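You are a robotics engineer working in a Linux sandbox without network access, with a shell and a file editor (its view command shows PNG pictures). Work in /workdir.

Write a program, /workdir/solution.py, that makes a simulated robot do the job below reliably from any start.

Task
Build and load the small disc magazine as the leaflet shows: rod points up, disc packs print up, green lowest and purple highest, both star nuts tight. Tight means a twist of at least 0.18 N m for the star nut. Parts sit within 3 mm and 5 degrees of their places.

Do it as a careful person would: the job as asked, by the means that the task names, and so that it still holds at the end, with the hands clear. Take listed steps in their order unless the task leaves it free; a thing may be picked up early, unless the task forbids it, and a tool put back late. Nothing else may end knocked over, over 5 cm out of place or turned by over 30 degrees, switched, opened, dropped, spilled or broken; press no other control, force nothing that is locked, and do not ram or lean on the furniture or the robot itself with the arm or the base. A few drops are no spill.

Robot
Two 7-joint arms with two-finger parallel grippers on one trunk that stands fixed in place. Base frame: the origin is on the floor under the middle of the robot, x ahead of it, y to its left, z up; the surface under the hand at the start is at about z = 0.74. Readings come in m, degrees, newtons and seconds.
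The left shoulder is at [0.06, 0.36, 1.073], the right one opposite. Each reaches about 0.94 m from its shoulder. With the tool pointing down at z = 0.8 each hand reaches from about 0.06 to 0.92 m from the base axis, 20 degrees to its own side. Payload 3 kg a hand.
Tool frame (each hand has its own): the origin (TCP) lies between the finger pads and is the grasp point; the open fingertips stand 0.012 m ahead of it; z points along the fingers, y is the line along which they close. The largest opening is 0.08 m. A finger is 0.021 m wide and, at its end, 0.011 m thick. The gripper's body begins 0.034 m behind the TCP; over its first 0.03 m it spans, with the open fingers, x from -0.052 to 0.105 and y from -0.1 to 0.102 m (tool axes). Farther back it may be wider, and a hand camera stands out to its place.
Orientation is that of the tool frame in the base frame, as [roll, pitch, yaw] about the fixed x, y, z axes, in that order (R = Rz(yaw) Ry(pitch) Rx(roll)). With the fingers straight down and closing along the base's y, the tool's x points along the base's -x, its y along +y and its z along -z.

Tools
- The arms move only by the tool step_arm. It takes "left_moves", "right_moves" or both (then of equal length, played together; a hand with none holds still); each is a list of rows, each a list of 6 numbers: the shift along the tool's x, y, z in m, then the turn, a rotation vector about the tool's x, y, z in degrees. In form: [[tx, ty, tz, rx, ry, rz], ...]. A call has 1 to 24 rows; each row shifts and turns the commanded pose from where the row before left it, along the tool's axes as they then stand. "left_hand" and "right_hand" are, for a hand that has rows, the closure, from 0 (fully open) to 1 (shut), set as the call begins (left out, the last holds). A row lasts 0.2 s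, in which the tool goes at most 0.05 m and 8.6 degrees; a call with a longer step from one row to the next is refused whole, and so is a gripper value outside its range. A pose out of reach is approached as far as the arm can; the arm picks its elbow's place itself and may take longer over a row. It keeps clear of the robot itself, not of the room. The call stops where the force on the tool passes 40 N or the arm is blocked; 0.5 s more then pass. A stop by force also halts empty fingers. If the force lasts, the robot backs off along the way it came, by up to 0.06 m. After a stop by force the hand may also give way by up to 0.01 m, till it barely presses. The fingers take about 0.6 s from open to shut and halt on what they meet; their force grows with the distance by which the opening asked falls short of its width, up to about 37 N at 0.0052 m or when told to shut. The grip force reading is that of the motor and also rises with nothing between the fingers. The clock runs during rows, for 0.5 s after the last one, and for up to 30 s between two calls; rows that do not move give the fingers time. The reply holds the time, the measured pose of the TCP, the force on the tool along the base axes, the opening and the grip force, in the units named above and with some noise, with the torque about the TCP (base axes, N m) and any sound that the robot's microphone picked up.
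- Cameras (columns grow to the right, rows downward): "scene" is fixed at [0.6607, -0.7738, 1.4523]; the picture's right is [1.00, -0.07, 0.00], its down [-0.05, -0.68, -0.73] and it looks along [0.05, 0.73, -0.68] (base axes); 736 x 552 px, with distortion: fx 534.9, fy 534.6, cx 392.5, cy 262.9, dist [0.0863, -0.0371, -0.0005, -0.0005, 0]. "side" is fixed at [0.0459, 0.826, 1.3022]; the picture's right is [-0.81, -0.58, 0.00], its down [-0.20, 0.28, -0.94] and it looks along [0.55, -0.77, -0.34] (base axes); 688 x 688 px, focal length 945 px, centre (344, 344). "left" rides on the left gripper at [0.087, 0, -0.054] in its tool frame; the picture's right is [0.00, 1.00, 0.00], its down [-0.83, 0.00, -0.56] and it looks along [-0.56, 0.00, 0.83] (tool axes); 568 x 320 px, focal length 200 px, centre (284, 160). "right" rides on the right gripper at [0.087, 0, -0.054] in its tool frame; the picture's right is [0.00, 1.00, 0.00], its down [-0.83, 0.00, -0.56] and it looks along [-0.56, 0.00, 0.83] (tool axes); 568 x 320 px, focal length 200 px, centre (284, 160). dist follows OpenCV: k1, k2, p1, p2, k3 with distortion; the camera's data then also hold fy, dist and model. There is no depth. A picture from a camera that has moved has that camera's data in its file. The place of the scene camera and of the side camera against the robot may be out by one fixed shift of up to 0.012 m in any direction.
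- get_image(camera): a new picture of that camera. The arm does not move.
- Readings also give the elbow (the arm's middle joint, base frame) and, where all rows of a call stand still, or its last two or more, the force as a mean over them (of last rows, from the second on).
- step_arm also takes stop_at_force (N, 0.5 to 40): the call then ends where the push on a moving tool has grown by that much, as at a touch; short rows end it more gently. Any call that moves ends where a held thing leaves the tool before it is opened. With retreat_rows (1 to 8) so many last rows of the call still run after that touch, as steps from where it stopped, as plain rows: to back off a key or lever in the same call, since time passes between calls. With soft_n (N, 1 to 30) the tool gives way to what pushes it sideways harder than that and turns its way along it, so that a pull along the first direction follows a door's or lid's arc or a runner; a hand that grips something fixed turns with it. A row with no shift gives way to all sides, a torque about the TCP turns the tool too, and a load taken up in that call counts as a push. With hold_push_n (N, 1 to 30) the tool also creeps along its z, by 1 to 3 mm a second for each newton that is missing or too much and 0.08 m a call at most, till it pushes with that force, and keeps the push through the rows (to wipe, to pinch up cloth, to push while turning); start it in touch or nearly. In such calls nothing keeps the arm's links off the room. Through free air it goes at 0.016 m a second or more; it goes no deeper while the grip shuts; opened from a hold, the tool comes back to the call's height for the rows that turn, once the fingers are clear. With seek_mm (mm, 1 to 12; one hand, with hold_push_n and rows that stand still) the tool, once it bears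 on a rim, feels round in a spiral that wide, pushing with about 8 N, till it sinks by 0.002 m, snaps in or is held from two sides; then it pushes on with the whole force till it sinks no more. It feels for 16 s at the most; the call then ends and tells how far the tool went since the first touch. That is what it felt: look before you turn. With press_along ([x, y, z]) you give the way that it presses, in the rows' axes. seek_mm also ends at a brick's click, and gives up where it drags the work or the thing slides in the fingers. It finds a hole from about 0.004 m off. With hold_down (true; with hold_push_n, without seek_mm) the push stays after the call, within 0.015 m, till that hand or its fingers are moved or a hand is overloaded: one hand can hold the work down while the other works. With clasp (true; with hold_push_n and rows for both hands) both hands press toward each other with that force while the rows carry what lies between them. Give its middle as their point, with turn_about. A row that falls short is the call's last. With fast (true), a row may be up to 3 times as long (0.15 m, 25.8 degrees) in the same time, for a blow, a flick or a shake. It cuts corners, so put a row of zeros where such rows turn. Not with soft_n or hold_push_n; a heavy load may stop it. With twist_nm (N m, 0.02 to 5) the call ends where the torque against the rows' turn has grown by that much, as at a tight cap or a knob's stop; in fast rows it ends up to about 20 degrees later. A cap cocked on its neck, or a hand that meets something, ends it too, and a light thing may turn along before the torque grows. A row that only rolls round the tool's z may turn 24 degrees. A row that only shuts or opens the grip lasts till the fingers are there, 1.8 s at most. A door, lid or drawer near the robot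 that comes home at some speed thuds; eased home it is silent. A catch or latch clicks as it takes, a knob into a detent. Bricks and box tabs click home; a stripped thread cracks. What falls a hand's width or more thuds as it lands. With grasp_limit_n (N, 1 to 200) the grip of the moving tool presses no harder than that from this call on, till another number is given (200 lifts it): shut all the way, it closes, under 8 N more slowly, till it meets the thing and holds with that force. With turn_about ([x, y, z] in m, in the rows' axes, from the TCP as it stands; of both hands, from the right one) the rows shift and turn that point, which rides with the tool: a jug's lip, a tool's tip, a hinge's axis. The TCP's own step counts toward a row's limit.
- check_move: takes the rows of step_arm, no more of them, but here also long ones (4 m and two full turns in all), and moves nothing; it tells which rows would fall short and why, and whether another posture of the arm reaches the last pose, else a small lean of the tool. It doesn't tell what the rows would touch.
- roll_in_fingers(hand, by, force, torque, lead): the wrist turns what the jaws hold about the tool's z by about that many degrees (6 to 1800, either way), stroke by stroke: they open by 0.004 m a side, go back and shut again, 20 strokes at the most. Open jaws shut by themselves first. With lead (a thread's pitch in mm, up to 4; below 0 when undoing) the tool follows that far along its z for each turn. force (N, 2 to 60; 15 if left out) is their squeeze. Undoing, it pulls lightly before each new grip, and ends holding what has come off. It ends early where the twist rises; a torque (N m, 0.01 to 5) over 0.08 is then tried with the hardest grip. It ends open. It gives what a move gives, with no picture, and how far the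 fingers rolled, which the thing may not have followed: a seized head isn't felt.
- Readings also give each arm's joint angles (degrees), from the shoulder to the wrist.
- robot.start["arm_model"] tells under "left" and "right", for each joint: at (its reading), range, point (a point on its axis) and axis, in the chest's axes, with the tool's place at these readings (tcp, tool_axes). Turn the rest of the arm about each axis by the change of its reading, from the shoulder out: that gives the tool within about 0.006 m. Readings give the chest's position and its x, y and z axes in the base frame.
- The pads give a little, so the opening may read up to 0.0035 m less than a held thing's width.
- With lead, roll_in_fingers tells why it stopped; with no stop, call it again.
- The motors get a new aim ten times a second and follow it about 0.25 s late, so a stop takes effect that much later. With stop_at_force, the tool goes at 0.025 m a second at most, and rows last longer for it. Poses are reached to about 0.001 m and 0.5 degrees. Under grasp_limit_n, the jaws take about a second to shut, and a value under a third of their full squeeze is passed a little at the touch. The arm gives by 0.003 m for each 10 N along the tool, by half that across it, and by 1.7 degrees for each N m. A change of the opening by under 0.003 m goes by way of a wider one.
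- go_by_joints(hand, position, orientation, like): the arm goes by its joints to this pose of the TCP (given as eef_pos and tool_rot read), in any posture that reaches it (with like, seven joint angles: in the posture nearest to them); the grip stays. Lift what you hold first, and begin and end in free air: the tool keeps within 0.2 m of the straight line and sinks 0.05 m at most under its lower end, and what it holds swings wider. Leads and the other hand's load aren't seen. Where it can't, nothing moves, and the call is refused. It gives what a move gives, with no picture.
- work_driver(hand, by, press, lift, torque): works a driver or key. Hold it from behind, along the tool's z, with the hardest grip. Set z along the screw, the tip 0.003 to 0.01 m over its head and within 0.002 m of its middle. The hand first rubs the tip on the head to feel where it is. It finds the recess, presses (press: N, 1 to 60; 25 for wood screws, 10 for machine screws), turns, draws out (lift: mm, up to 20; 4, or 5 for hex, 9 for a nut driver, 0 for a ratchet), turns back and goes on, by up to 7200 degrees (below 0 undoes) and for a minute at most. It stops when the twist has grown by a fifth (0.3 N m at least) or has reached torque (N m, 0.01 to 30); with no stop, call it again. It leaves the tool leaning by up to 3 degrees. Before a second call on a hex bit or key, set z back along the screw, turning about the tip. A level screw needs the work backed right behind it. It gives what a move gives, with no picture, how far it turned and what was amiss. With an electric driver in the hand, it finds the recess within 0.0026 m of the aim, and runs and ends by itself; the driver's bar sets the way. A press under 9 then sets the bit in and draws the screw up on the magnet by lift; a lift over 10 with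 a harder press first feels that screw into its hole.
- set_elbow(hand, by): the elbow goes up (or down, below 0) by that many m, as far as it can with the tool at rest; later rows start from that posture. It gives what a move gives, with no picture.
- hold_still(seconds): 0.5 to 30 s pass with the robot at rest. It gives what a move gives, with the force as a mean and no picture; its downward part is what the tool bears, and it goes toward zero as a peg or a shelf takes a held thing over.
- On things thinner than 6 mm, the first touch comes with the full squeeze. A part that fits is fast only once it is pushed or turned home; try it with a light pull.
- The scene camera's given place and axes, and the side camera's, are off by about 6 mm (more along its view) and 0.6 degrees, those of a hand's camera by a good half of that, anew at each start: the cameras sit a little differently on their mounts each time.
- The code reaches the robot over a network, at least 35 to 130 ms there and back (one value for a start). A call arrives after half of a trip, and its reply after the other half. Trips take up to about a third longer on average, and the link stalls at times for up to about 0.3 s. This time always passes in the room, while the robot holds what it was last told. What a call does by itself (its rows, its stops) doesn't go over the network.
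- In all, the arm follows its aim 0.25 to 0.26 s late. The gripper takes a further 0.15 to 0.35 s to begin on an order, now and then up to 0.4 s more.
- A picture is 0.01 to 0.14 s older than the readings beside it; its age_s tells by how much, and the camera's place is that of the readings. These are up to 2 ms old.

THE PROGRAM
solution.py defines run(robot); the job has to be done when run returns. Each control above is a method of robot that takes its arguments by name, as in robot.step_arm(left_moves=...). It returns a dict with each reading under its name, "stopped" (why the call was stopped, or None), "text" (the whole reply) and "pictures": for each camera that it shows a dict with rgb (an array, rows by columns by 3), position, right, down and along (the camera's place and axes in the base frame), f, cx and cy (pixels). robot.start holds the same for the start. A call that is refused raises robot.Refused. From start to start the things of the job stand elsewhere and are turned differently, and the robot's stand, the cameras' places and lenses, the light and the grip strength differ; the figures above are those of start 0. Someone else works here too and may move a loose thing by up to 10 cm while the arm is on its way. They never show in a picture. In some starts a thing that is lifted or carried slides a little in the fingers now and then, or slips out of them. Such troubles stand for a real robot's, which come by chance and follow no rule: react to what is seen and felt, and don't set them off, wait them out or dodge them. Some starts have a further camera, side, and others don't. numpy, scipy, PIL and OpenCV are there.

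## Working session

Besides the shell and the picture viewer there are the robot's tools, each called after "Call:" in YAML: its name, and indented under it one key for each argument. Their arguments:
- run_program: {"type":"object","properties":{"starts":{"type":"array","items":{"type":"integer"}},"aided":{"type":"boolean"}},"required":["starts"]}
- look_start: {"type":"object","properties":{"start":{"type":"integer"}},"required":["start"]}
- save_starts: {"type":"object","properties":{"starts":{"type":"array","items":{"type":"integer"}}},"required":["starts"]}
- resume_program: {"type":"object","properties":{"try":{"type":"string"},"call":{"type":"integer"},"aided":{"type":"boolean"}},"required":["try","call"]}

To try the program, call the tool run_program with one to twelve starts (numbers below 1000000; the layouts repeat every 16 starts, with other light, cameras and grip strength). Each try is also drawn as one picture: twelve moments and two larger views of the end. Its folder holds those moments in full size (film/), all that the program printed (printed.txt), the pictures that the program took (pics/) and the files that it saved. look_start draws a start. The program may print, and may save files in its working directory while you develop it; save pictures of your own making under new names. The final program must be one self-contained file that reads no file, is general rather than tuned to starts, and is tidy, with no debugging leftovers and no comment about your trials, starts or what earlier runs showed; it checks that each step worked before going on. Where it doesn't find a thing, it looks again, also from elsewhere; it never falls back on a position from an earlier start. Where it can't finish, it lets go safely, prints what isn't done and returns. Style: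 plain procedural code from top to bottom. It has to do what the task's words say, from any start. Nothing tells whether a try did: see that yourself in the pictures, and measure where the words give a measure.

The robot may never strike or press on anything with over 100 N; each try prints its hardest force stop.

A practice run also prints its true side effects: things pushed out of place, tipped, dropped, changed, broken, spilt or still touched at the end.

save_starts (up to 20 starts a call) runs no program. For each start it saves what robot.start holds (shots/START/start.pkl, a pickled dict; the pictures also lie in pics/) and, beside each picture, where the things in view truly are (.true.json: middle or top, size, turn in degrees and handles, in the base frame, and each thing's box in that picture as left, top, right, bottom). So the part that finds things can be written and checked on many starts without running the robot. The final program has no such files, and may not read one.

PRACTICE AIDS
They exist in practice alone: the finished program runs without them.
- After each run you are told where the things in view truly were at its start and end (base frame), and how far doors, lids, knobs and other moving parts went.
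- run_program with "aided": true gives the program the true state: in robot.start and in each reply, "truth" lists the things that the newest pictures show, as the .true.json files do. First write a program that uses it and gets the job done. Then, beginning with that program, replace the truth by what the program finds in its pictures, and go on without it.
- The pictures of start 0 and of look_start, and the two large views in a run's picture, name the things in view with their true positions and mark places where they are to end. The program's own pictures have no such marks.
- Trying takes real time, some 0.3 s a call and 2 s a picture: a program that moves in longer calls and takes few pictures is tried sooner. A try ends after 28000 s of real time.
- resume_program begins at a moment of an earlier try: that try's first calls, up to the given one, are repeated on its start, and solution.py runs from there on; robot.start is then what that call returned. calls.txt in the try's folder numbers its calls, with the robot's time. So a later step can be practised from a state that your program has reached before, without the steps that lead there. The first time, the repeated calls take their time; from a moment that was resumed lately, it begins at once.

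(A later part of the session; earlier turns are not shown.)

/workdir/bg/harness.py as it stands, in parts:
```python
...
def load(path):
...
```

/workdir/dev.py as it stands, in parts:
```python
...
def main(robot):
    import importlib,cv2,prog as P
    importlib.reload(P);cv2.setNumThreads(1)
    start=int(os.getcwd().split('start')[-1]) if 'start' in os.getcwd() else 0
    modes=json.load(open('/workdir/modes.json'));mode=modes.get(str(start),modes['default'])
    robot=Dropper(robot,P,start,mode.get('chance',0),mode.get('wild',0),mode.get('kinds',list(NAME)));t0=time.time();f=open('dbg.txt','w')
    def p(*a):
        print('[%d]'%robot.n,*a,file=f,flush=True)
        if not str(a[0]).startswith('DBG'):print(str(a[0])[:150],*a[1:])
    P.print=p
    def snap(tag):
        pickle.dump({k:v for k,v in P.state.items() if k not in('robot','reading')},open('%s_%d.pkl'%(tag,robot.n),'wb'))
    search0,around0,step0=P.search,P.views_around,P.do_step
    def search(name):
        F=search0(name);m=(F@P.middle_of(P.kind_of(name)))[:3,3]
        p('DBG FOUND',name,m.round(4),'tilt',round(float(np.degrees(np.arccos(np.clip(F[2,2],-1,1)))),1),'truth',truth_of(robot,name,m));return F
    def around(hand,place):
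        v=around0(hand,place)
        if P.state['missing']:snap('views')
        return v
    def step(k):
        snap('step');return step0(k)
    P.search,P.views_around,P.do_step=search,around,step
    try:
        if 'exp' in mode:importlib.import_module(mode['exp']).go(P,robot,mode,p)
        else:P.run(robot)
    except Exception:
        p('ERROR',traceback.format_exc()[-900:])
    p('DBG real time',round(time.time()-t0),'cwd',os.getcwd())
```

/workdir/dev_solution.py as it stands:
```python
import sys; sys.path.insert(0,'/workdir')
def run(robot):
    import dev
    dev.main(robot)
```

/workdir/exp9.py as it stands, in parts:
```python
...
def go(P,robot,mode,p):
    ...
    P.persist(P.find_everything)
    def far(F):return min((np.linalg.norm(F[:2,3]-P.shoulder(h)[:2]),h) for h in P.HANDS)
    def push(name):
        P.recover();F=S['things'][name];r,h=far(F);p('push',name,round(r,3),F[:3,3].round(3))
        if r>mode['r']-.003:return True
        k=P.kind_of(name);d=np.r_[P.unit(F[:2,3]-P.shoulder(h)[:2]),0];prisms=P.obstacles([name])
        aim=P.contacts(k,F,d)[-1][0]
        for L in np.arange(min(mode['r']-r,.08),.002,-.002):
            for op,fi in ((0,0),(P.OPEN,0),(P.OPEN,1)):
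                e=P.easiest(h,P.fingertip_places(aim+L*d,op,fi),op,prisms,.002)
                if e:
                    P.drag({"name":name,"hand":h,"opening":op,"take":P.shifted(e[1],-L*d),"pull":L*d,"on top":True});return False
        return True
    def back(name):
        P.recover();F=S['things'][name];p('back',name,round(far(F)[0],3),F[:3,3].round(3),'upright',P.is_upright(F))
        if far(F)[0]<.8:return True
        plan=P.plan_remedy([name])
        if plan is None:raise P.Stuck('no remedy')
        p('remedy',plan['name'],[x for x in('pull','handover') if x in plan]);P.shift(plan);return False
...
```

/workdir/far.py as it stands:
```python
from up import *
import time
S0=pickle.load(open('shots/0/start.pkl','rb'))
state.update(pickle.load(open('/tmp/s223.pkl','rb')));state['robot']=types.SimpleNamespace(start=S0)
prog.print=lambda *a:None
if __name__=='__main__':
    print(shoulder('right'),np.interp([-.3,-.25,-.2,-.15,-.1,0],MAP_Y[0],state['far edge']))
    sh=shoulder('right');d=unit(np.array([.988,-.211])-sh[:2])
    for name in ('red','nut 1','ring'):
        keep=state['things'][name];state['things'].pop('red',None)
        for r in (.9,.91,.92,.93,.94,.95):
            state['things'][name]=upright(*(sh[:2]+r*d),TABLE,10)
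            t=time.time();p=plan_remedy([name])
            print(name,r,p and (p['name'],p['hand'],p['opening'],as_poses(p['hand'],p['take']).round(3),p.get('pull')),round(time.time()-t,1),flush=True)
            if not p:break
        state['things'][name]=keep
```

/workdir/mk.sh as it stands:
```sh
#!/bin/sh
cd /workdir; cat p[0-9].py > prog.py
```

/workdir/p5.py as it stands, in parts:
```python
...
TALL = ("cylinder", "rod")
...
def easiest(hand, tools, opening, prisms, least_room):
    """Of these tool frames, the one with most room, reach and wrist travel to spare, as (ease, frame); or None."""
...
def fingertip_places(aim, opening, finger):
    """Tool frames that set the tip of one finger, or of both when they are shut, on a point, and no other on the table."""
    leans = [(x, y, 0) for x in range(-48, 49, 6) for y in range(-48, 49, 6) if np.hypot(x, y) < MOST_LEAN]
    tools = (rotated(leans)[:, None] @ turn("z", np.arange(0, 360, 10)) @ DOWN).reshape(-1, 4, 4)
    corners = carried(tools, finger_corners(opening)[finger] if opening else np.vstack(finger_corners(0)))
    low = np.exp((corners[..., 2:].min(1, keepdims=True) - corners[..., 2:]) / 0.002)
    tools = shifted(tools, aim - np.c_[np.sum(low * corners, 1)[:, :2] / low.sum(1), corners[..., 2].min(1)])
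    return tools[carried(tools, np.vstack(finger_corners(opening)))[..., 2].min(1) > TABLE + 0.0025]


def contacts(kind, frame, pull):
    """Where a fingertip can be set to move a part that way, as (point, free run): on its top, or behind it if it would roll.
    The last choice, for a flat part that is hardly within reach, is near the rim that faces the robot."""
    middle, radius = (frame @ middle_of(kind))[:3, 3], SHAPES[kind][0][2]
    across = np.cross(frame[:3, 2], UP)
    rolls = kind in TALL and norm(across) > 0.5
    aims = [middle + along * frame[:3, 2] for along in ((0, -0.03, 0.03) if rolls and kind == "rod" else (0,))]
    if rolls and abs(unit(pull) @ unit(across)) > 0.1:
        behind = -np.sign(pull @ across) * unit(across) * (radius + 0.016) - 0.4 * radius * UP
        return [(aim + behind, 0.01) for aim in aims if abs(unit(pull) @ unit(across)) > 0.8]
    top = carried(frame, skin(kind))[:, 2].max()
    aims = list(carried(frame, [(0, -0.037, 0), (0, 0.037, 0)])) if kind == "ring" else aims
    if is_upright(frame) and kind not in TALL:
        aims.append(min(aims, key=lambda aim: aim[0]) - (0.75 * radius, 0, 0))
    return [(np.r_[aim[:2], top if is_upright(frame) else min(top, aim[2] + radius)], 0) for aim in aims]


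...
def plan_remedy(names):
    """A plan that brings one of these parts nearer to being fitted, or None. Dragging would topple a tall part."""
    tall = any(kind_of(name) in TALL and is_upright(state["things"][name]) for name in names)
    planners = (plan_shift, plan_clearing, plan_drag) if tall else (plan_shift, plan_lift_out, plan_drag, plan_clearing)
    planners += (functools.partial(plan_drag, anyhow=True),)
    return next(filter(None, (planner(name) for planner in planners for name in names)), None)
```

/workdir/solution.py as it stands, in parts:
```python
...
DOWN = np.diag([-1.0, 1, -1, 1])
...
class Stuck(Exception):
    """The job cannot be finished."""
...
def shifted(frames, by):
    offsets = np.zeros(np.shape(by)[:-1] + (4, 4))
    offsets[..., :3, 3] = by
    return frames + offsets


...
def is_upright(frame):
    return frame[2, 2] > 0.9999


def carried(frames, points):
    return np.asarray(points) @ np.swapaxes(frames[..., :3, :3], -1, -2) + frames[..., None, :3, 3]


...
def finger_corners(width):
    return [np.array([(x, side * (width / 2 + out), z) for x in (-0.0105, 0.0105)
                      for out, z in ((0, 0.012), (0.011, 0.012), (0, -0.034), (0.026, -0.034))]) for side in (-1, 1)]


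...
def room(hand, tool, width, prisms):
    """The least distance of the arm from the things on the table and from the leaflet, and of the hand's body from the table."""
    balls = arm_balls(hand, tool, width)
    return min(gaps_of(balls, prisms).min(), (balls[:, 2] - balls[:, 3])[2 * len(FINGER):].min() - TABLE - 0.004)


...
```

Call:
run_program:
  starts: [3,19,35,51,9,25,41,67]
  aided: true

```text
start 3: the program ran to its end; ended at 137 s after 98 calls; force stops 0; side effects: none; picture: runs/041_start3/film.png
truly, at the start (base frame, m): lift cylinder middle [0.666, 0.201, 0.764], turned -70.0 degrees; lift plate middle [0.615, -0.084, 0.747], turned 40.0 degrees; guide rod middle [0.78, 0.278, 0.801], turned -64.0 degrees; guide rod middle [0.8, 0.236, 0.801], turned -64.0 degrees; guide rod middle [0.82, 0.195, 0.801], turned -64.0 degrees; guide rod middle [0.84, 0.153, 0.801], turned -64.0 degrees; fine disc pack middle [0.628, -0.198, 0.747], turned -172.0 degrees; medium disc pack middle [0.735, -0.328, 0.747], turned -122.0 degrees; coarse disc pack middle [0.849, -0.463, 0.747], turned 134.0 degrees; ring plate middle [0.864, -0.126, 0.745], turned -2.0 degrees; star nut middle [0.772, -0.235, 0.749], turned 44.0 degrees; star nut middle [0.59, -0.396, 0.749], turned -123.0 degrees; rod block middle [0.81, 0.215, 0.754], turned -64.0 degrees
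truly, at the end (base frame, m): lift cylinder middle [0.666, 0.201, 0.764], turned -70.0 degrees; lift plate middle [0.615, -0.084, 0.747], turned 40.0 degrees; guide rod middle [0.78, 0.278, 0.801], turned -64.0 degrees; guide rod middle [0.8, 0.236, 0.801], turned -64.0 degrees; guide rod middle [0.82, 0.195, 0.801], turned -64.0 degrees; guide rod middle [0.84, 0.153, 0.801], turned -64.0 degrees; fine disc pack middle [0.628, -0.198, 0.747], turned -172.0 degrees; medium disc pack middle [0.735, -0.328, 0.747], turned -122.0 degrees; coarse disc pack middle [0.847, -0.464, 0.747], turned 136.0 degrees; ring plate middle [0.864, -0.126, 0.745], turned -2.0 degrees; star nut middle [0.772, -0.235, 0.749], turned 44.0 degrees; star nut middle [0.625, -0.427, 0.749], turned -107.0 degrees; worn disc middle [0.72, -0.85, 0.754], turned -50.0 degrees
op 0.00 pitch 40 roll -20 dir -1 dz -0.9 F 2.4 3.9 fx 1.0 ratio 0.93
op 0.00 pitch 40 roll -12 dir +1 dz -0.8 F 2.1 0.2 fx -0.9 ratio 0.87
op 0.00 pitch 40 roll -7 dir -1 dz -0.9 F 1.8 4.0 fx 1.2 ratio 0.87
op 0.00 pitch 40 roll 0 dir +1 dz -0.1 F 3.1 0.8 fx -0.3 ratio 0.50
op 0.00 pitch 40 roll 7 dir -1 dz -0.9 F 4.0 5.9 fx 2.0 ratio 0.93
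op 0.00 pitch 40 roll 12 dir +1 dz -1.0 F 4.1 4.5 fx -2.0 ratio 0.93
op 0.00 pitch 40 roll 20 dir -1 dz -1.1 F 3.3 3.6 fx 1.9 ratio 0.93
op 0.00 pitch 49 roll -20 dir +1 dz -0.3 F -0.1 1.4 fx 0.2 ratio -0.03
op 0.00 pitch 49 roll -12 dir +1 dz -1.1 F 2.7 0.4 fx 1.0 ratio 0.90
op 0.00 pitch 49 roll -7 dir +1 dz 2.0 F 0.0 -0.7 fx 1.0 ratio 0.00
op 0.00 pitch 49 roll 0 dir +1 dz -0.1 F 3.7 -0.8 fx 0.1 ratio 0.00
op 0.00 pitch 49 roll 7 dir +1 dz -1.0 F 3.9 2.9 fx 0.1 ratio 0.40
op 0.00 pitch 49 roll 12 dir -1 dz -1.1 F 2.6 2.6 fx 1.9 ratio 0.90
op 0.00 pitch 49 roll 20 dir +1 dz -1.2 F 3.5 3.2 fx -0.2 ratio 0.93

start 19: the program ran to its end; ended at 162 s after 109 calls; force stops 0; side effects: none; picture: runs/041_start19/film.png
truly, at the start (base frame, m): lift cylinder middle [0.666, 0.201, 0.764], turned -70.0 degrees; lift plate middle [0.615, -0.084, 0.747], turned 40.0 degrees; guide rod middle [0.78, 0.278, 0.801], turned -64.0 degrees; guide rod middle [0.8, 0.236, 0.801], turned -64.0 degrees; guide rod middle [0.82, 0.195, 0.801], turned -64.0 degrees; guide rod middle [0.84, 0.153, 0.801], turned -64.0 degrees; fine disc pack middle [0.628, -0.198, 0.747], turned -172.0 degrees; medium disc pack middle [0.735, -0.328, 0.747], turned -122.0 degrees; coarse disc pack middle [0.849, -0.463, 0.747], turned 134.0 degrees; ring plate middle [0.864, -0.126, 0.745], turned -2.0 degrees; star nut middle [0.772, -0.235, 0.749], turned 44.0 degrees; star nut middle [0.59, -0.396, 0.749], turned -123.0 degrees; rod block middle [0.81, 0.215, 0.754], turned -64.0 degrees
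truly, at the end (base frame, m): lift cylinder middle [0.666, 0.201, 0.764], turned -70.0 degrees; lift plate middle [0.615, -0.084, 0.747], turned 40.0 degrees; guide rod middle [0.78, 0.278, 0.801], turned -64.0 degrees; guide rod middle [0.8, 0.236, 0.801], turned -64.0 degrees; guide rod middle [0.82, 0.195, 0.801], turned -64.0 degrees; guide rod middle [0.84, 0.153, 0.801], turned -64.0 degrees; fine disc pack middle [0.628, -0.198, 0.747], turned -172.0 degrees; medium disc pack middle [0.735, -0.328, 0.747], turned -122.0 degrees; coarse disc pack middle [0.822, -0.461, 0.747], turned 135.0 degrees; ring plate middle [0.864, -0.126, 0.745], turned -2.0 degrees; star nut middle [0.772, -0.235, 0.749], turned 44.0 degrees; star nut middle [0.579, -0.391, 0.749], turned -121.0 degrees; worn disc middle [0.72, -0.85, 0.754], turned -50.0 degrees
op 0.08 pitch 40 roll -16 dir -1 dz -0.9 F 2.3 4.2 fx 1.4 ratio 0.97
op 0.08 pitch 40 roll -10 dir +1 dz -0.9 F 2.4 2.5 fx -2.1 ratio 0.93
op 0.08 pitch 40 roll -5 dir -1 dz -0.8 F 2.2 2.4 fx 1.3 ratio 1.00
op 0.08 pitch 40 roll -1 dir +1 dz -0.1 F 0.8 3.3 fx -1.3 ratio 0.97
op 0.08 pitch 40 roll 1 dir -1 dz -0.3 F 1.4 3.6 fx 0.5 ratio 0.97
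op 0.08 pitch 40 roll 5 dir +1 dz -0.8 F 2.5 3.1 fx -0.2 ratio 0.97
op 0.08 pitch 40 roll 10 dir -1 dz -0.8 F 2.1 3.0 fx 1.3 ratio 0.83
op 0.08 pitch 40 roll 16 dir +1 dz -1.0 F 4.7 3.9 fx -2.1 ratio 0.97
op 0.08 pitch 49 roll -16 dir -1 dz 6.2 F -0.4 0.5 fx -0.7 ratio -0.00
op 0.08 pitch 49 roll -10 dir -1 dz -0.9 F 1.7 2.6 fx 1.8 ratio 0.93
op 0.08 pitch 49 roll -5 dir +1 dz -0.7 F 1.6 -0.8 fx -1.4 ratio 0.00
op 0.08 pitch 49 roll -1 dir +1 dz -0.4 F 2.4 0.0 fx -0.4 ratio -0.03
op 0.08 pitch 49 roll 1 dir +1 dz 16.1 F 0.2 0.4 fx 0.0 ratio 0.00
op 0.08 pitch 49 roll 5 dir +1 dz -0.7 F 1.0 0.0 fx -0.1 ratio 0.00
op 0.08 pitch 49 roll 10 dir +1 dz -1.0 F 2.1 3.0 fx 0.1 ratio 0.93
op 0.08 pitch 49 roll 16 dir -1 dz -1.0 F 2.6 4.6 fx 0.5 ratio 0.93

start 35: the program ran to its end; ended at 151 s after 105 calls; force stops 0; side effects: none; picture: runs/041_start35/film.png
truly, at the start (base frame, m): lift cylinder middle [0.666, 0.201, 0.764], turned -70.0 degrees; lift plate middle [0.615, -0.084, 0.747], turned 40.0 degrees; guide rod middle [0.78, 0.278, 0.801], turned -64.0 degrees; guide rod middle [0.8, 0.236, 0.801], turned -64.0 degrees; guide rod middle [0.82, 0.195, 0.801], turned -64.0 degrees; guide rod middle [0.84, 0.153, 0.801], turned -64.0 degrees; fine disc pack middle [0.628, -0.198, 0.747], turned -172.0 degrees; medium disc pack middle [0.735, -0.328, 0.747], turned -122.0 degrees; coarse disc pack middle [0.849, -0.463, 0.747], turned 134.0 degrees; ring plate middle [0.864, -0.126, 0.745], turned -2.0 degrees; star nut middle [0.772, -0.235, 0.749], turned 44.0 degrees; star nut middle [0.59, -0.396, 0.749], turned -123.0 degrees
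truly, at the end (base frame, m): lift cylinder middle [0.666, 0.201, 0.764], turned -70.0 degrees; lift plate middle [0.615, -0.084, 0.747], turned 40.0 degrees; guide rod middle [0.78, 0.278, 0.801], turned -64.0 degrees; guide rod middle [0.8, 0.236, 0.801], turned -64.0 degrees; guide rod middle [0.82, 0.195, 0.801], turned -64.0 degrees; guide rod middle [0.84, 0.153, 0.801], turned -64.0 degrees; fine disc pack middle [0.628, -0.198, 0.747], turned -172.0 degrees; medium disc pack middle [0.735, -0.328, 0.747], turned -122.0 degrees; coarse disc pack middle [0.86, -0.46, 0.747], turned 134.0 degrees; ring plate middle [0.864, -0.126, 0.745], turned -2.0 degrees; star nut middle [0.772, -0.235, 0.749], turned 44.0 degrees; star nut middle [0.594, -0.396, 0.749], turned -123.0 degrees
op 0.08 pitch 40 roll -16 dir -1 dz -0.8 F 1.7 0.8 fx 0.2 ratio 0.60
op 0.08 pitch 40 roll -10 dir +1 dz -0.8 F 3.2 2.7 fx -0.9 ratio 0.93
op 0.08 pitch 40 roll -5 dir -1 dz -1.1 F 2.5 1.9 fx 1.0 ratio 1.00
op 0.08 pitch 40 roll -1 dir +1 dz -0.4 F 2.7 3.5 fx -1.2 ratio 0.93
op 0.08 pitch 40 roll 1 dir -1 dz -0.3 F 2.5 0.4 fx 1.0 ratio 0.23
op 0.08 pitch 40 roll 5 dir -1 dz -1.1 F 1.6 0.1 fx 0.6 ratio 0.23
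op 0.08 pitch 40 roll 10 dir -1 dz -1.0 F 1.9 -0.1 fx 0.4 ratio 0.20
op 0.08 pitch 40 roll 16 dir -1 dz -1.0 F 3.4 -1.0 fx -0.8 ratio 0.33
op 0.08 pitch 49 roll -16 dir +1 dz 16.4 F 0.2 -0.2 fx 0.5 ratio 0.00
op 0.08 pitch 49 roll -10 dir +1 dz -1.2 F 2.9 3.5 fx -0.8 ratio 0.90
op 0.08 pitch 49 roll -5 dir -1 dz -0.8 F 2.0 -0.5 fx -0.6 ratio 0.07
op 0.08 pitch 49 roll -1 dir -1 dz -0.5 F 2.5 0.9 fx -0.7 ratio -0.00
op 0.08 pitch 49 roll 1 dir -1 dz -0.4 F 2.1 -0.2 fx 0.1 ratio -0.00
op 0.08 pitch 49 roll 5 dir -1 dz -0.7 F 2.1 -0.1 fx 0.4 ratio 0.07
op 0.08 pitch 49 roll 10 dir -1 dz -1.0 F 3.4 -0.4 fx -0.9 ratio 0.63
op 0.08 pitch 49 roll 16 dir +1 dz -0.9 F 3.6 4.5 fx -0.8 ratio 0.97

start 51: the program ran to its end; ended at 158 s after 110 calls; force stops 0; side effects: none; picture: runs/041_start51/film.png
truly, at the start (base frame, m): lift cylinder middle [0.666, 0.202, 0.764], turned -70.0 degrees; lift plate middle [0.615, -0.083, 0.747], turned 40.0 degrees; guide rod middle [0.78, 0.278, 0.801], turned -64.0 degrees; guide rod middle [0.8, 0.236, 0.801], turned -64.0 degrees; guide rod middle [0.82, 0.195, 0.801], turned -64.0 degrees; guide rod middle [0.84, 0.154, 0.801], turned -64.0 degrees; fine disc pack middle [0.628, -0.198, 0.747], turned -172.0 degrees; medium disc pack middle [0.735, -0.328, 0.747], turned -122.0 degrees; coarse disc pack middle [0.849, -0.463, 0.747], turned 134.0 degrees; ring plate middle [0.864, -0.126, 0.745], turned -2.0 degrees; star nut middle [0.772, -0.235, 0.749], turned 44.0 degrees; star nut middle [0.59, -0.396, 0.749], turned -123.0 degrees
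truly, at the end (base frame, m): lift cylinder middle [0.666, 0.202, 0.764], turned -70.0 degrees; lift plate middle [0.615, -0.083, 0.747], turned 40.0 degrees; guide rod middle [0.78, 0.278, 0.801], turned -64.0 degrees; guide rod middle [0.8, 0.236, 0.801], turned -64.0 degrees; guide rod middle [0.82, 0.195, 0.801], turned -64.0 degrees; guide rod middle [0.84, 0.154, 0.801], turned -64.0 degrees; fine disc pack middle [0.628, -0.198, 0.747], turned -172.0 degrees; medium disc pack middle [0.735, -0.328, 0.747], turned -122.0 degrees; coarse disc pack middle [0.847, -0.46, 0.747], turned 136.0 degrees; ring plate middle [0.864, -0.126, 0.745], turned -2.0 degrees; star nut middle [0.772, -0.235, 0.749], turned 44.0 degrees; star nut middle [0.554, -0.395, 0.749], turned -126.0 degrees
op 0.08 pitch 40 roll -16 dir -1 dz -0.9 F 2.2 4.6 fx 3.1 ratio 0.93
op 0.08 pitch 40 roll -10 dir +1 dz -1.1 F 5.3 4.5 fx -2.4 ratio 0.93
op 0.08 pitch 40 roll -5 dir -1 dz -0.7 F 3.9 3.2 fx 1.8 ratio 1.00
op 0.08 pitch 40 roll -1 dir +1 dz -0.5 F 4.7 4.5 fx -0.8 ratio 1.03
op 0.08 pitch 40 roll 1 dir -1 dz -0.9 F 4.9 0.2 fx 0.8 ratio 0.03
op 0.08 pitch 40 roll 5 dir -1 dz -0.9 F 4.9 1.1 fx 0.0 ratio 0.63
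op 0.08 pitch 40 roll 10 dir +1 dz -1.0 F 5.4 5.6 fx -1.5 ratio 0.93
op 0.08 pitch 40 roll 16 dir -1 dz -1.2 F 5.9 0.4 fx 0.1 ratio 0.47
op 0.08 pitch 49 roll -16 dir -1 dz 4.9 F 0.4 1.1 fx -0.7 ratio -0.00
op 0.08 pitch 49 roll -10 dir -1 dz -1.3 F 4.9 -0.1 fx -0.3 ratio 0.30
op 0.08 pitch 49 roll -5 dir -1 dz -1.0 F 3.2 -0.1 fx 0.3 ratio -0.00
op 0.08 pitch 49 roll -1 dir -1 dz -0.7 F 3.8 0.2 fx 0.4 ratio 0.03
op 0.08 pitch 49 roll 1 dir +1 dz 0.1 F -1.2 1.1 fx 0.0 ratio 0.00
op 0.08 pitch 49 roll 5 dir +1 dz -0.9 F 3.9 4.2 fx 0.7 ratio 0.00
op 0.08 pitch 49 roll 10 dir +1 dz -1.1 F 5.3 6.0 fx 0.0 ratio 0.97
op 0.08 pitch 49 roll 16 dir -1 dz -1.0 F 5.8 5.7 fx -1.0 ratio 0.53

start 9: the program ran to its end; ended at 146 s after 100 calls; force stops 0; side effects: none; picture: runs/041_start9/film.png
truly, at the start (base frame, m): lift cylinder middle [0.693, 0.234, 0.764], turned 72.0 degrees; lift plate middle [0.594, -0.036, 0.747], turned 134.0 degrees; guide rod middle [0.763, 0.144, 0.801], turned -108.0 degrees; guide rod middle [0.749, 0.1, 0.801], turned -108.0 degrees; guide rod middle [0.735, 0.056, 0.801], turned -108.0 degrees; guide rod middle [0.721, 0.013, 0.801], turned -108.0 degrees; fine disc pack middle [0.675, -0.268, 0.747], turned -133.0 degrees; medium disc pack middle [0.801, -0.396, 0.747], turned -76.0 degrees; coarse disc pack middle [0.74, -0.529, 0.747], turned 22.0 degrees; ring plate middle [0.858, -0.166, 0.745], turned 118.0 degrees; star nut middle [0.892, -0.414, 0.749], turned 178.0 degrees; star nut middle [0.589, -0.543, 0.749], turned -34.0 degrees; rod block middle [0.742, 0.078, 0.754], turned -108.0 degrees
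truly, at the end (base frame, m): lift cylinder middle [0.693, 0.234, 0.764], turned 72.0 degrees; lift plate middle [0.594, -0.036, 0.747], turned 134.0 degrees; guide rod middle [0.763, 0.144, 0.801], turned -108.0 degrees; guide rod middle [0.749, 0.1, 0.801], turned -108.0 degrees; guide rod middle [0.735, 0.056, 0.801], turned -108.0 degrees; guide rod middle [0.721, 0.013, 0.801], turned -108.0 degrees; fine disc pack middle [0.675, -0.268, 0.747], turned -133.0 degrees; medium disc pack middle [0.801, -0.396, 0.747], turned -76.0 degrees; coarse disc pack middle [0.74, -0.529, 0.747], turned 22.0 degrees; ring plate middle [0.858, -0.166, 0.745], turned 118.0 degrees; star nut middle [0.864, -0.414, 0.749], turned -165.0 degrees; star nut middle [0.589, -0.543, 0.749], turned -34.0 degrees; leaflet middle [1.097, -0.125, 0.873], turned -90.0 degrees; vane block middle [0.635, 0.84, 0.75], turned -90.0 degrees
op 0.08 pitch 44 roll -16 dir -1 dz -1.9 F 1.0 0.0 fx 0.2 ratio 0.63
op 0.08 pitch 44 roll -10 dir +1 dz 5.5 F 2.8 0.6 fx 0.0 ratio 0.40
op 0.08 pitch 44 roll -5 dir -1 dz -1.2 F 2.5 4.1 fx 0.2 ratio 1.00
op 0.08 pitch 44 roll -1 dir +1 dz -0.3 F 2.8 2.4 fx -0.9 ratio 1.00
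op 0.08 pitch 44 roll 5 dir -1 dz -0.7 F 1.6 4.1 fx 0.8 ratio 1.00
op 0.08 pitch 44 roll 10 dir +1 dz -1.0 F 1.0 3.1 fx -0.7 ratio 0.97
op 0.08 pitch 44 roll 16 dir -1 dz -1.5 F 2.7 3.9 fx 1.2 ratio 0.90
op 0.08 pitch 49 roll -16 dir +1 dz -0.9 F 3.5 4.5 fx -0.4 ratio 0.97
op 0.08 pitch 49 roll -10 dir -1 dz -0.8 F 1.6 3.4 fx 1.1 ratio 1.03
op 0.08 pitch 49 roll -5 dir +1 dz -0.7 F 2.1 -0.3 fx -0.1 ratio 0.13
op 0.08 pitch 49 roll -1 dir +1 dz -0.6 F 3.5 -1.0 fx -0.1 ratio -0.03
op 0.08 pitch 49 roll 5 dir +1 dz -0.8 F 1.6 -0.2 fx -0.6 ratio 0.17
op 0.08 pitch 49 roll 10 dir +1 dz -0.8 F 3.2 4.2 fx -1.8 ratio 0.97
op 0.08 pitch 49 roll 16 dir -1 dz -1.5 F 2.6 2.5 fx 0.3 ratio 0.93

start 25: the program ran to its end; ended at 141 s after 97 calls; force stops 0; side effects: none; picture: runs/041_start25/film.png
truly, at the start (base frame, m): lift cylinder middle [0.693, 0.234, 0.764], turned 72.0 degrees; lift plate middle [0.594, -0.036, 0.747], turned 134.0 degrees; guide rod middle [0.763, 0.144, 0.801], turned -108.0 degrees; guide rod middle [0.749, 0.1, 0.801], turned -108.0 degrees; guide rod middle [0.735, 0.056, 0.801], turned -108.0 degrees; guide rod middle [0.721, 0.013, 0.801], turned -108.0 degrees; fine disc pack middle [0.675, -0.268, 0.747], turned -133.0 degrees; medium disc pack middle [0.801, -0.396, 0.747], turned -76.0 degrees; coarse disc pack middle [0.74, -0.529, 0.747], turned 22.0 degrees; ring plate middle [0.858, -0.166, 0.745], turned 118.0 degrees; star nut middle [0.892, -0.414, 0.749], turned 178.0 degrees; star nut middle [0.589, -0.543, 0.749], turned -34.0 degrees; rod block middle [0.742, 0.078, 0.754], turned -108.0 degrees
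truly, at the end (base frame, m): lift cylinder middle [0.693, 0.234, 0.764], turned 72.0 degrees; lift plate middle [0.594, -0.036, 0.747], turned 134.0 degrees; guide rod middle [0.763, 0.144, 0.801], turned -108.0 degrees; guide rod middle [0.749, 0.1, 0.801], turned -108.0 degrees; guide rod middle [0.735, 0.056, 0.801], turned -108.0 degrees; guide rod middle [0.721, 0.013, 0.801], turned -108.0 degrees; fine disc pack middle [0.675, -0.268, 0.747], turned -133.0 degrees; medium disc pack middle [0.801, -0.396, 0.747], turned -76.0 degrees; coarse disc pack middle [0.74, -0.529, 0.747], turned 22.0 degrees; ring plate middle [0.858, -0.166, 0.745], turned 118.0 degrees; star nut middle [0.904, -0.414, 0.753], turned -153.0 degrees; star nut middle [0.589, -0.543, 0.749], turned -34.0 degrees; leaflet middle [1.097, -0.125, 0.873], turned -90.0 degrees; vane block middle [0.635, 0.84, 0.75], turned -90.0 degrees
op 0.08 pitch 44 roll -16 dir -1 dz -0.8 F 2.2 -1.1 fx 0.2 ratio 0.50
op 0.08 pitch 44 roll -10 dir +1 dz -1.3 F 2.2 3.3 fx 0.1 ratio 1.13
op 0.08 pitch 44 roll -5 dir -1 dz -0.6 F 1.9 -0.3 fx -0.4 ratio 0.30
op 0.08 pitch 44 roll -1 dir -1 dz -1.0 F 1.9 -0.3 fx 0.5 ratio -0.00
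op 0.08 pitch 44 roll 5 dir -1 dz 1.9 F 1.8 -1.4 fx -0.3 ratio -0.00
op 0.08 pitch 44 roll 10 dir -1 dz -2.1 F 2.5 -0.5 fx -0.3 ratio -0.00
op 0.08 pitch 44 roll 16 dir -1 dz 1.2 F 1.7 0.3 fx 0.1 ratio -0.40
op 0.08 pitch 49 roll -16 dir -1 dz -0.9 F 2.5 0.1 fx -0.8 ratio 0.33
op 0.08 pitch 49 roll -10 dir -1 dz -1.7 F 2.2 0.3 fx -0.3 ratio -0.00
op 0.08 pitch 49 roll -5 dir -1 dz -0.2 F 2.3 -0.5 fx -0.4 ratio -0.00
op 0.08 pitch 49 roll -1 dir -1 dz -0.5 F 1.2 0.6 fx -0.4 ratio -0.00
op 0.08 pitch 49 roll 5 dir -1 dz -1.4 F 3.4 0.3 fx 0.1 ratio -0.00
op 0.08 pitch 49 roll 10 dir -1 dz 0.1 F 2.8 0.5 fx -0.8 ratio -0.00
op 0.08 pitch 49 roll 16 dir -1 dz -0.5 F 2.8 -0.3 fx 0.0 ratio -0.00

start 41: the program ran to its end; ended at 139 s after 97 calls; force stops 0; side effects: none; picture: runs/041_start41/film.png
truly, at the start (base frame, m): lift cylinder middle [0.693, 0.234, 0.764], turned 72.0 degrees; lift plate middle [0.594, -0.036, 0.747], turned 134.0 degrees; guide rod middle [0.763, 0.144, 0.801], turned -108.0 degrees; guide rod middle [0.749, 0.1, 0.801], turned -108.0 degrees; guide rod middle [0.735, 0.056, 0.801], turned -108.0 degrees; guide rod middle [0.721, 0.013, 0.801], turned -108.0 degrees; fine disc pack middle [0.675, -0.268, 0.747], turned -133.0 degrees; medium disc pack middle [0.801, -0.396, 0.747], turned -76.0 degrees; coarse disc pack middle [0.74, -0.529, 0.747], turned 22.0 degrees; ring plate middle [0.858, -0.166, 0.745], turned 118.0 degrees; star nut middle [0.892, -0.414, 0.749], turned 178.0 degrees; star nut middle [0.589, -0.543, 0.749], turned -34.0 degrees; rod block middle [0.742, 0.078, 0.754], turned -108.0 degrees
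truly, at the end (base frame, m): lift cylinder middle [0.693, 0.234, 0.764], turned 72.0 degrees; lift plate middle [0.594, -0.036, 0.747], turned 134.0 degrees; guide rod middle [0.763, 0.144, 0.801], turned -108.0 degrees; guide rod middle [0.749, 0.1, 0.801], turned -108.0 degrees; guide rod middle [0.735, 0.056, 0.801], turned -108.0 degrees; guide rod middle [0.721, 0.013, 0.801], turned -108.0 degrees; fine disc pack middle [0.675, -0.268, 0.747], turned -133.0 degrees; medium disc pack middle [0.801, -0.396, 0.747], turned -76.0 degrees; coarse disc pack middle [0.74, -0.529, 0.747], turned 22.0 degrees; ring plate middle [0.858, -0.166, 0.745], turned 118.0 degrees; star nut middle [0.904, -0.418, 0.753], turned 160.0 degrees; star nut middle [0.589, -0.543, 0.749], turned -34.0 degrees; leaflet middle [1.097, -0.125, 0.873], turned -90.0 degrees; vane block middle [0.635, 0.84, 0.75], turned -90.0 degrees
op 0.08 pitch 44 roll -16 dir -1 dz -1.2 F 2.6 1.1 fx -0.3 ratio -0.07
op 0.08 pitch 44 roll -10 dir -1 dz -0.9 F 3.8 -0.1 fx 0.2 ratio -0.10
op 0.08 pitch 44 roll -5 dir -1 dz -0.6 F 2.3 -0.3 fx -0.1 ratio -0.10
op 0.08 pitch 44 roll -1 dir -1 dz -0.4 F 2.0 -0.1 fx 0.0 ratio -0.17
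op 0.08 pitch 44 roll 5 dir -1 dz -0.9 F 1.7 -0.1 fx -0.1 ratio -0.07
op 0.08 pitch 44 roll 10 dir -1 dz -0.8 F 2.4 -0.5 fx -0.2 ratio -0.03
op 0.08 pitch 44 roll 16 dir -1 dz -0.9 F 3.8 0.4 fx 1.1 ratio -0.03
op 0.08 pitch 49 roll -16 dir -1 dz -1.2 F 2.9 -0.2 fx -0.2 ratio -0.07
op 0.08 pitch 49 roll -10 dir -1 dz -1.2 F 3.0 0.4 fx -0.3 ratio 0.27
op 0.08 pitch 49 roll -5 dir -1 dz -3.7 F -0.1 0.2 fx 0.3 ratio -0.03
op 0.08 pitch 49 roll -1 dir -1 dz -1.3 F 0.8 0.1 fx 0.3 ratio -0.00
op 0.08 pitch 49 roll 5 dir -1 dz -4.9 F -0.3 -0.3 fx 0.3 ratio -0.00
op 0.08 pitch 49 roll 10 dir -1 dz -5.4 F 2.1 0.3 fx 0.1 ratio -0.00
op 0.08 pitch 49 roll 16 dir -1 dz -3.2 F 4.4 1.3 fx 0.4 ratio -0.00

start 67: the program ran to its end; ended at 138 s after 98 calls; force stops 1, the hardest at 40 N; side effects: none; picture: runs/041_start67/film.png
truly, at the start (base frame, m): lift cylinder middle [0.666, 0.202, 0.764], turned -70.0 degrees; lift plate middle [0.615, -0.083, 0.747], turned 40.0 degrees; guide rod middle [0.78, 0.278, 0.801], turned -64.0 degrees; guide rod middle [0.8, 0.236, 0.801], turned -64.0 degrees; guide rod middle [0.82, 0.195, 0.801], turned -64.0 degrees; guide rod middle [0.84, 0.154, 0.801], turned -64.0 degrees; fine disc pack middle [0.628, -0.198, 0.747], turned -172.0 degrees; medium disc pack middle [0.735, -0.328, 0.747], turned -122.0 degrees; coarse disc pack middle [0.849, -0.463, 0.747], turned 134.0 degrees; ring plate middle [0.864, -0.126, 0.745], turned -2.0 degrees; star nut middle [0.772, -0.235, 0.749], turned 44.0 degrees; star nut middle [0.59, -0.396, 0.749], turned -123.0 degrees; rod block middle [0.81, 0.216, 0.754], turned -64.0 degrees
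truly, at the end (base frame, m): lift cylinder middle [0.666, 0.202, 0.764], turned -70.0 degrees; lift plate middle [0.615, -0.083, 0.747], turned 40.0 degrees; guide rod middle [0.78, 0.278, 0.801], turned -64.0 degrees; guide rod middle [0.8, 0.236, 0.801], turned -64.0 degrees; guide rod middle [0.82, 0.195, 0.801], turned -64.0 degrees; guide rod middle [0.84, 0.154, 0.801], turned -64.0 degrees; fine disc pack middle [0.628, -0.198, 0.747], turned -172.0 degrees; medium disc pack middle [0.735, -0.328, 0.747], turned -122.0 degrees; coarse disc pack middle [0.824, -0.463, 0.747], turned 133.0 degrees; ring plate middle [0.864, -0.126, 0.745], turned -2.0 degrees; star nut middle [0.772, -0.235, 0.749], turned 44.0 degrees; star nut middle [0.59, -0.396, 0.749], turned -123.0 degrees
op 0.00 pitch 0 roll -20 dir -1 dz -0.5 F 3.4 4.5 fx 2.1 ratio 0.80
op 0.00 pitch 0 roll -12 dir +1 dz -0.4 F 1.4 2.2 fx -0.6 ratio 0.60
op 0.00 pitch 0 roll -7 dir -1 dz -0.4 F 2.5 2.3 fx 1.2 ratio 0.83
op 0.00 pitch 0 roll 0 dir +1 dz -0.1 F 1.3 1.7 fx -1.2 ratio 0.77
op 0.00 pitch 0 roll 7 dir -1 dz -0.3 F 3.3 3.7 fx 2.1 ratio 0.87
op 0.00 pitch 0 roll 12 dir +1 dz -0.3 F 1.8 2.2 fx 1.4 ratio 0.43
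op 0.00 pitch 0 roll 20 dir +1 dz -0.1 F 2.6 2.3 fx -0.6 ratio 0.23
op 0.00 pitch 12 roll -20 dir -1 dz -0.5 F 1.8 3.4 fx 1.3 ratio 0.97
op 0.00 pitch 12 roll -12 dir +1 dz -0.6 F 3.8 3.1 fx -1.3 ratio 0.87
op 0.00 pitch 12 roll -7 dir +1 dz -0.3 F 4.5 0.5 fx -0.5 ratio 0.83
op 0.00 pitch 12 roll 0 dir -1 dz -0.1 F 2.6 2.9 fx 1.2 ratio 0.73
op 0.00 pitch 12 roll 7 dir -1 dz -0.3 F 1.4 2.8 fx 0.9 ratio 0.87
op 0.00 pitch 12 roll 12 dir +1 dz -0.5 F 3.7 0.5 fx 0.1 ratio 0.10
op 0.00 pitch 12 roll 20 dir +1 dz -0.3 F 2.7 3.5 fx -0.3 ratio 0.40
```

```bash
cd /workdir && cp safe_v5.py solution.py; tail -n +80 <(grep -v "met some\|push nut 2\|DBG ends" runs/039_start4/dbg.txt) | cut -c1-200 | head -5;  grep -v "met some\|push nut 2\|DBG ends" runs/039_start4/dbg.txt | sed -n '/back nut 1/,/LOST/p' | cut -c1-220
```

```text
[246] DBG drag nut 1 left [   0.881    0.113    0.776   18.     -30.    -130.   ] [-0.025  0.055  0.   ] 0.08 True
[248] DBG measure nut 1 [-0.5 -0.2] 0.95
[257] DBG pressing [0.4, 0.8, 1.7] [-0.0012 -0.001  -0.0035]
[258] DBG dragged [2.1, -4.2, 0.1] [-0.0235  0.0528 -0.005 ] None
[273] DBG supports nut 1 [ 0.11 -0.13  0.19  0.21  1.03  0.62  0.68  0.73  0.72  0.71  0.68  0.53]
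[202] back nut 1 0.904 [0.922 0.087 0.74 ] upright True
[202] remedy nut 1 ['pull']
[202] DBG drag nut 1 left [   0.886    0.056    0.791  -42.     -24.    -210.   ] [-0.03  -0.001  0.   ] 0.08 True
[204] DBG measure nut 1 [-0.1 -0. ] 1.0
[209] The nut 1 is not seen where it should be.
[224] DBG supports nut 1 [0.12 0.01 0.17 0.22 1.01 1.1  1.01 1.1  0.65 0.58]
[224] DBG search nut 1 [0.922 0.087 0.752] 1.1 [0.9222 0.0868 0.7519] [0. 0. 1.]
[224] DBG FOUND nut 1 [0.9222 0.0868 0.7519] tilt 0.0 truth [{'centre': [0.923, 0.087, 0.749], 'yaw': 54.0, 'tilt': 0, 'foot_top_z': [0.74, 0.758]}]
[224] back nut 1 0.904 [0.922 0.087 0.74 ] upright True
[224] remedy nut 1 ['pull']
[224] DBG drag nut 1 left [  0.874   0.062   0.773 -30.    -18.    -60.   ] [-0.03  -0.005  0.   ] 0.08 True
[226] DBG measure nut 1 [-0.2 -0.2] 0.91
[231] DBG pressing [-0.4, 0.6, 2.7] [ 0.0004 -0.0017  0.0002]
[232] DBG dragged [-0.7, 0.1, 0.1] [-0.0295 -0.0056 -0.002 ] None
[246] DBG supports nut 1 [ 0.1  -0.08  0.2   0.23  1.05  0.68  0.71  0.6   0.68  0.46  0.62  0.45]
[246] DBG search nut 1 [0.892 0.082 0.752] 1.05 [0.9123 0.0801 0.7545] [-0.704 -0.315  0.637]
[246] DBG FOUND nut 1 [0.9123 0.0801 0.7545] tilt 50.5 truth [{'centre': [0.915, 0.081, 0.753], 'yaw': 56.0, 'tilt': 49, 'foot_top_z': [0.732, 0.773]}]
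[246] back nut 1 0.904 [0.921 0.084 0.747] upright False
[246] remedy nut 1 ['pull']
[246] DBG drag nut 1 left [   0.881    0.113    0.776   18.     -30.    -130.   ] [-0.025  0.055  0.   ] 0.08 True
[248] DBG measure nut 1 [-0.5 -0.2] 0.95
[257] DBG pressing [0.4, 0.8, 1.7] [-0.0012 -0.001  -0.0035]
[258] DBG dragged [2.1, -4.2, 0.1] [-0.0235  0.0528 -0.005 ] None
[273] DBG supports nut 1 [ 0.11 -0.13  0.19  0.21  1.03  0.62  0.68  0.73  0.72  0.71  0.68  0.53]
[273] DBG search nut 1 [0.888 0.135 0.754] 1.03 [0.9123 0.0799 0.7541] [-0.699 -0.329  0.635]
[285] DBG supports nut 1 [ 0.11 -0.04  0.2   0.23  1.05  0.65  1.04  0.65  0.72  0.61  0.66  0.46  1.06  0.65]
[285] DBG search nut 1 [0.912 0.08  0.754] 1.06 [0.9124 0.08   0.7542] [-0.698 -0.305  0.648]
[285] DBG FOUND nut 1 [0.9124 0.08   0.7542] tilt 49.6 truth [{'centre': [0.915, 0.081, 0.753], 'yaw': 57.0, 'tilt': 49, 'foot_top_z': [0.732, 0.773]}]
[285] back nut 1 0.904 [0.921 0.084 0.747] upright False
[285] remedy nut 1 ['pull']
[285] DBG drag nut 1 left [  0.876   0.055   0.793 -42.    -18.    -50.   ] [-0.019  0.129  0.   ] 0.08 True
[287] DBG measure nut 1 [0. 0.] 0.0
[287] The nut 1 is not seen where it should be.
[299] DBG supports nut 1 [ 0.13 -0.02  0.2   0.23  1.05  0.64  0.69  0.5   1.07  0.63  0.68  0.46]
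[299] DBG search nut 1 [0.912 0.08  0.754] 1.07 [0.9125 0.0799 0.7538] [-0.665 -0.334  0.668]
[299] DBG FOUND nut 1 [0.9125 0.0799 0.7538] tilt 48.1 truth [{'centre': [0.915, 0.081, 0.753], 'yaw': 57.0, 'tilt': 49, 'foot_top_z': [0.732, 0.773]}]
[299] back nut 1 0.904 [0.92  0.084 0.746] upright False
[299] remedy nut 1 ['pull']
[299] DBG drag nut 1 left [   0.889    0.119    0.785   24.     -36.    -150.   ] [-0.027  0.054  0.   ] 0.08 True
[301] DBG measure nut 1 [-0.4  0.1] 0.92
[306] DBG pressing [0.5, -1.1, -0.7] [-0.0004 -0.0014 -0.0049]
[307] DBG dragged [-0.9, -0.2, -0.2] [-0.027   0.0513 -0.0028] None
[322] DBG supports nut 1 [ 0.09 -0.06  0.17  0.22  1.01  1.1   1.    1.1 ]
[322] DBG search nut 1 [0.886 0.134 0.754] 1.1 [0.9262 0.0864 0.7519] [-0. -0.  1.]
[334] DBG supports nut 1 [ 0.14 -0.    0.17  0.23  1.04  1.11  1.03  1.12  0.64  0.59  1.06  1.11]
[334] DBG search nut 1 [0.926 0.086 0.752] 1.12 [0.9261 0.0863 0.7519] [0. 0. 1.]
[334] DBG FOUND nut 1 [0.9261 0.0863 0.7519] tilt 0.0 truth [{'centre': [0.927, 0.086, 0.749], 'yaw': 47.0, 'tilt': 0, 'foot_top_z': [0.74, 0.758]}]
[334] back nut 1 0.908 [0.926 0.086 0.74 ] upright True
[334] LOST nut 1 no remedy
```

```bash
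cd /workdir && cat > /tmp/e.py <<'EOF'
s=open('p5.py').read()
def sub(a,b):
    global s
    assert s.count(a)==1,a
    s=s.replace(a,b)
sub('''    """Tool frames that set the tip of one finger, or of both when they are shut, on a point, and no other on the table."""
''','''    """Tool frames that set a corner of one fingertip on a point, and no other on the table. A corner grips better than an edge."""
''')
sub('''@ DOWN).reshape(-1, 4, 4)
    corners = carried(tools, finger_corners(opening)[finger]''','''@ DOWN).reshape(-1, 4, 4)
    tools = tools[(np.abs(tools[:, 2, :2]) > (0.2, 0.11)).all(1)]
    corners = carried(tools, finger_corners(opening)[finger]''')
sub('''    The last choice, for a flat part that is hardly within reach, is near the rim that faces the robot."""''','''    The last choices, for a broad part that is hardly within reach, are toward the rim that faces the robot."""''')
sub('''    if is_upright(frame) and kind not in TALL:
        aims.append(min(aims, key=lambda aim: aim[0]) - (0.75 * radius, 0, 0))
''','''    if is_upright(frame) and radius > 0.02:
        aims += [min(aims, key=lambda aim: aim[0]) - (share * radius, 0, 0) for share in (0.5, 0.75)]
''')
open('p5.py','w').write(s)
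EOF
python /tmp/e.py && ./mk.sh && python - <<'EOF'
import json
s=open('/workdir/exp9.py').read()
s=s.replace("""        aim=P.contacts(k,F,d)[-1][0]
        for L in np.arange(min(mode['r']-r,.08),.002,-.002):
            for op,fi in ((0,0),(P.OPEN,0),(P.OPEN,1)):
                e=P.easiest(h,P.fingertip_places(aim+L*d,op,fi),op,prisms,.002)
                if e:
""","""        n.append(1)
        if len(n)>4:return True
        for L in np.arange(min(mode['r']-r,.1),.002,-.004):
            for (aim,_),(op,fi) in itertools.product(P.contacts(k,F,d),((P.OPEN,0),(P.OPEN,1))):
                e=P.easiest(h,P.fingertip_places(aim+L*d,op,fi),op,prisms,.002)
                if e and all(P.room(h,P.shifted(e[1],-t*d),op,prisms)>.002 for t in np.linspace(0,L,6)):
""")
s=s.replace("    def far(F)","    n=[]\n    def far(F)")
s=s.replace("        plan=P.plan_remedy([name])\n","        n.append(1)\n        if len(n)>9:raise P.Stuck('slow')\n        plan=P.plan_remedy([name])\n")
open('/workdir/exp9.py','w').write(s)
m=json.load(open('/workdir/modes.json'))
for k,name,r in ((8,'purple',.92),(3,'purple',.915),(9,'nut 1',.905),(25,'nut 2',.905),(7,'red',.922),(11,'green',.91),(15,'red',.92),(2,'purple',.92),(27,'ring',.93)):
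    m[str(k)]={"exp":"exp9","r":r,"names":[name]}
json.dump(m,open('/workdir/modes.json','w'))
EOF
timeout 200 python far.py; cp dev_solution.py solution.py
```

```text
[ 0.0599 -0.36    1.073 ] [1.119 1.119 1.119 1.119 1.119 1.02 ]
red 0.9 ('red', 'right', 0.08, array([  0.928,  -0.258,   0.765, -12.   , -36.   , 150.   ]), array([-0.0996, -0.0836,  0.    ])) 1.6
red 0.91 ('red', 'right', 0.08, array([  0.926,  -0.256,   0.765, -12.   , -36.   , 150.   ]), array([-0.1178, -0.0549,  0.    ])) 1.4
red 0.92 ('red', 'right', 0.08, array([  0.93 ,  -0.255,   0.765, -12.   , -36.   , 150.   ]), array([-0.1178, -0.0549,  0.    ])) 1.6
red 0.93 None 3.2
nut 1 0.9 ('nut 1', 'right', 0.08, array([  0.92 ,  -0.253,   0.768, -24.   , -42.   , 140.   ]), array([-0.0996, -0.0836,  0.    ])) 1.8
nut 1 0.91 ('nut 1', 'right', 0.08, array([  0.93 ,  -0.251,   0.768, -24.   , -42.   , 140.   ]), array([-0.1178, -0.0549,  0.    ])) 1.8
nut 1 0.92 None 3.7
ring 0.9 ('ring', 'right', 0.08, array([  0.935,  -0.294,   0.771, -24.   , -42.   , 160.   ]), array([-0.128 , -0.0226,  0.    ])) 2.6
ring 0.91 ('ring', 'right', 0.08, array([  0.918,  -0.22 ,   0.771, -24.   , -42.   , 160.   ]), array([-0.128 , -0.0226,  0.    ])) 2.8
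ring 0.92 ('ring', 'right', 0.08, array([  0.921,  -0.218,   0.771, -24.   , -42.   , 160.   ]), array([-0.128 , -0.0226,  0.    ])) 3.8
ring 0.93 None 10.6
```

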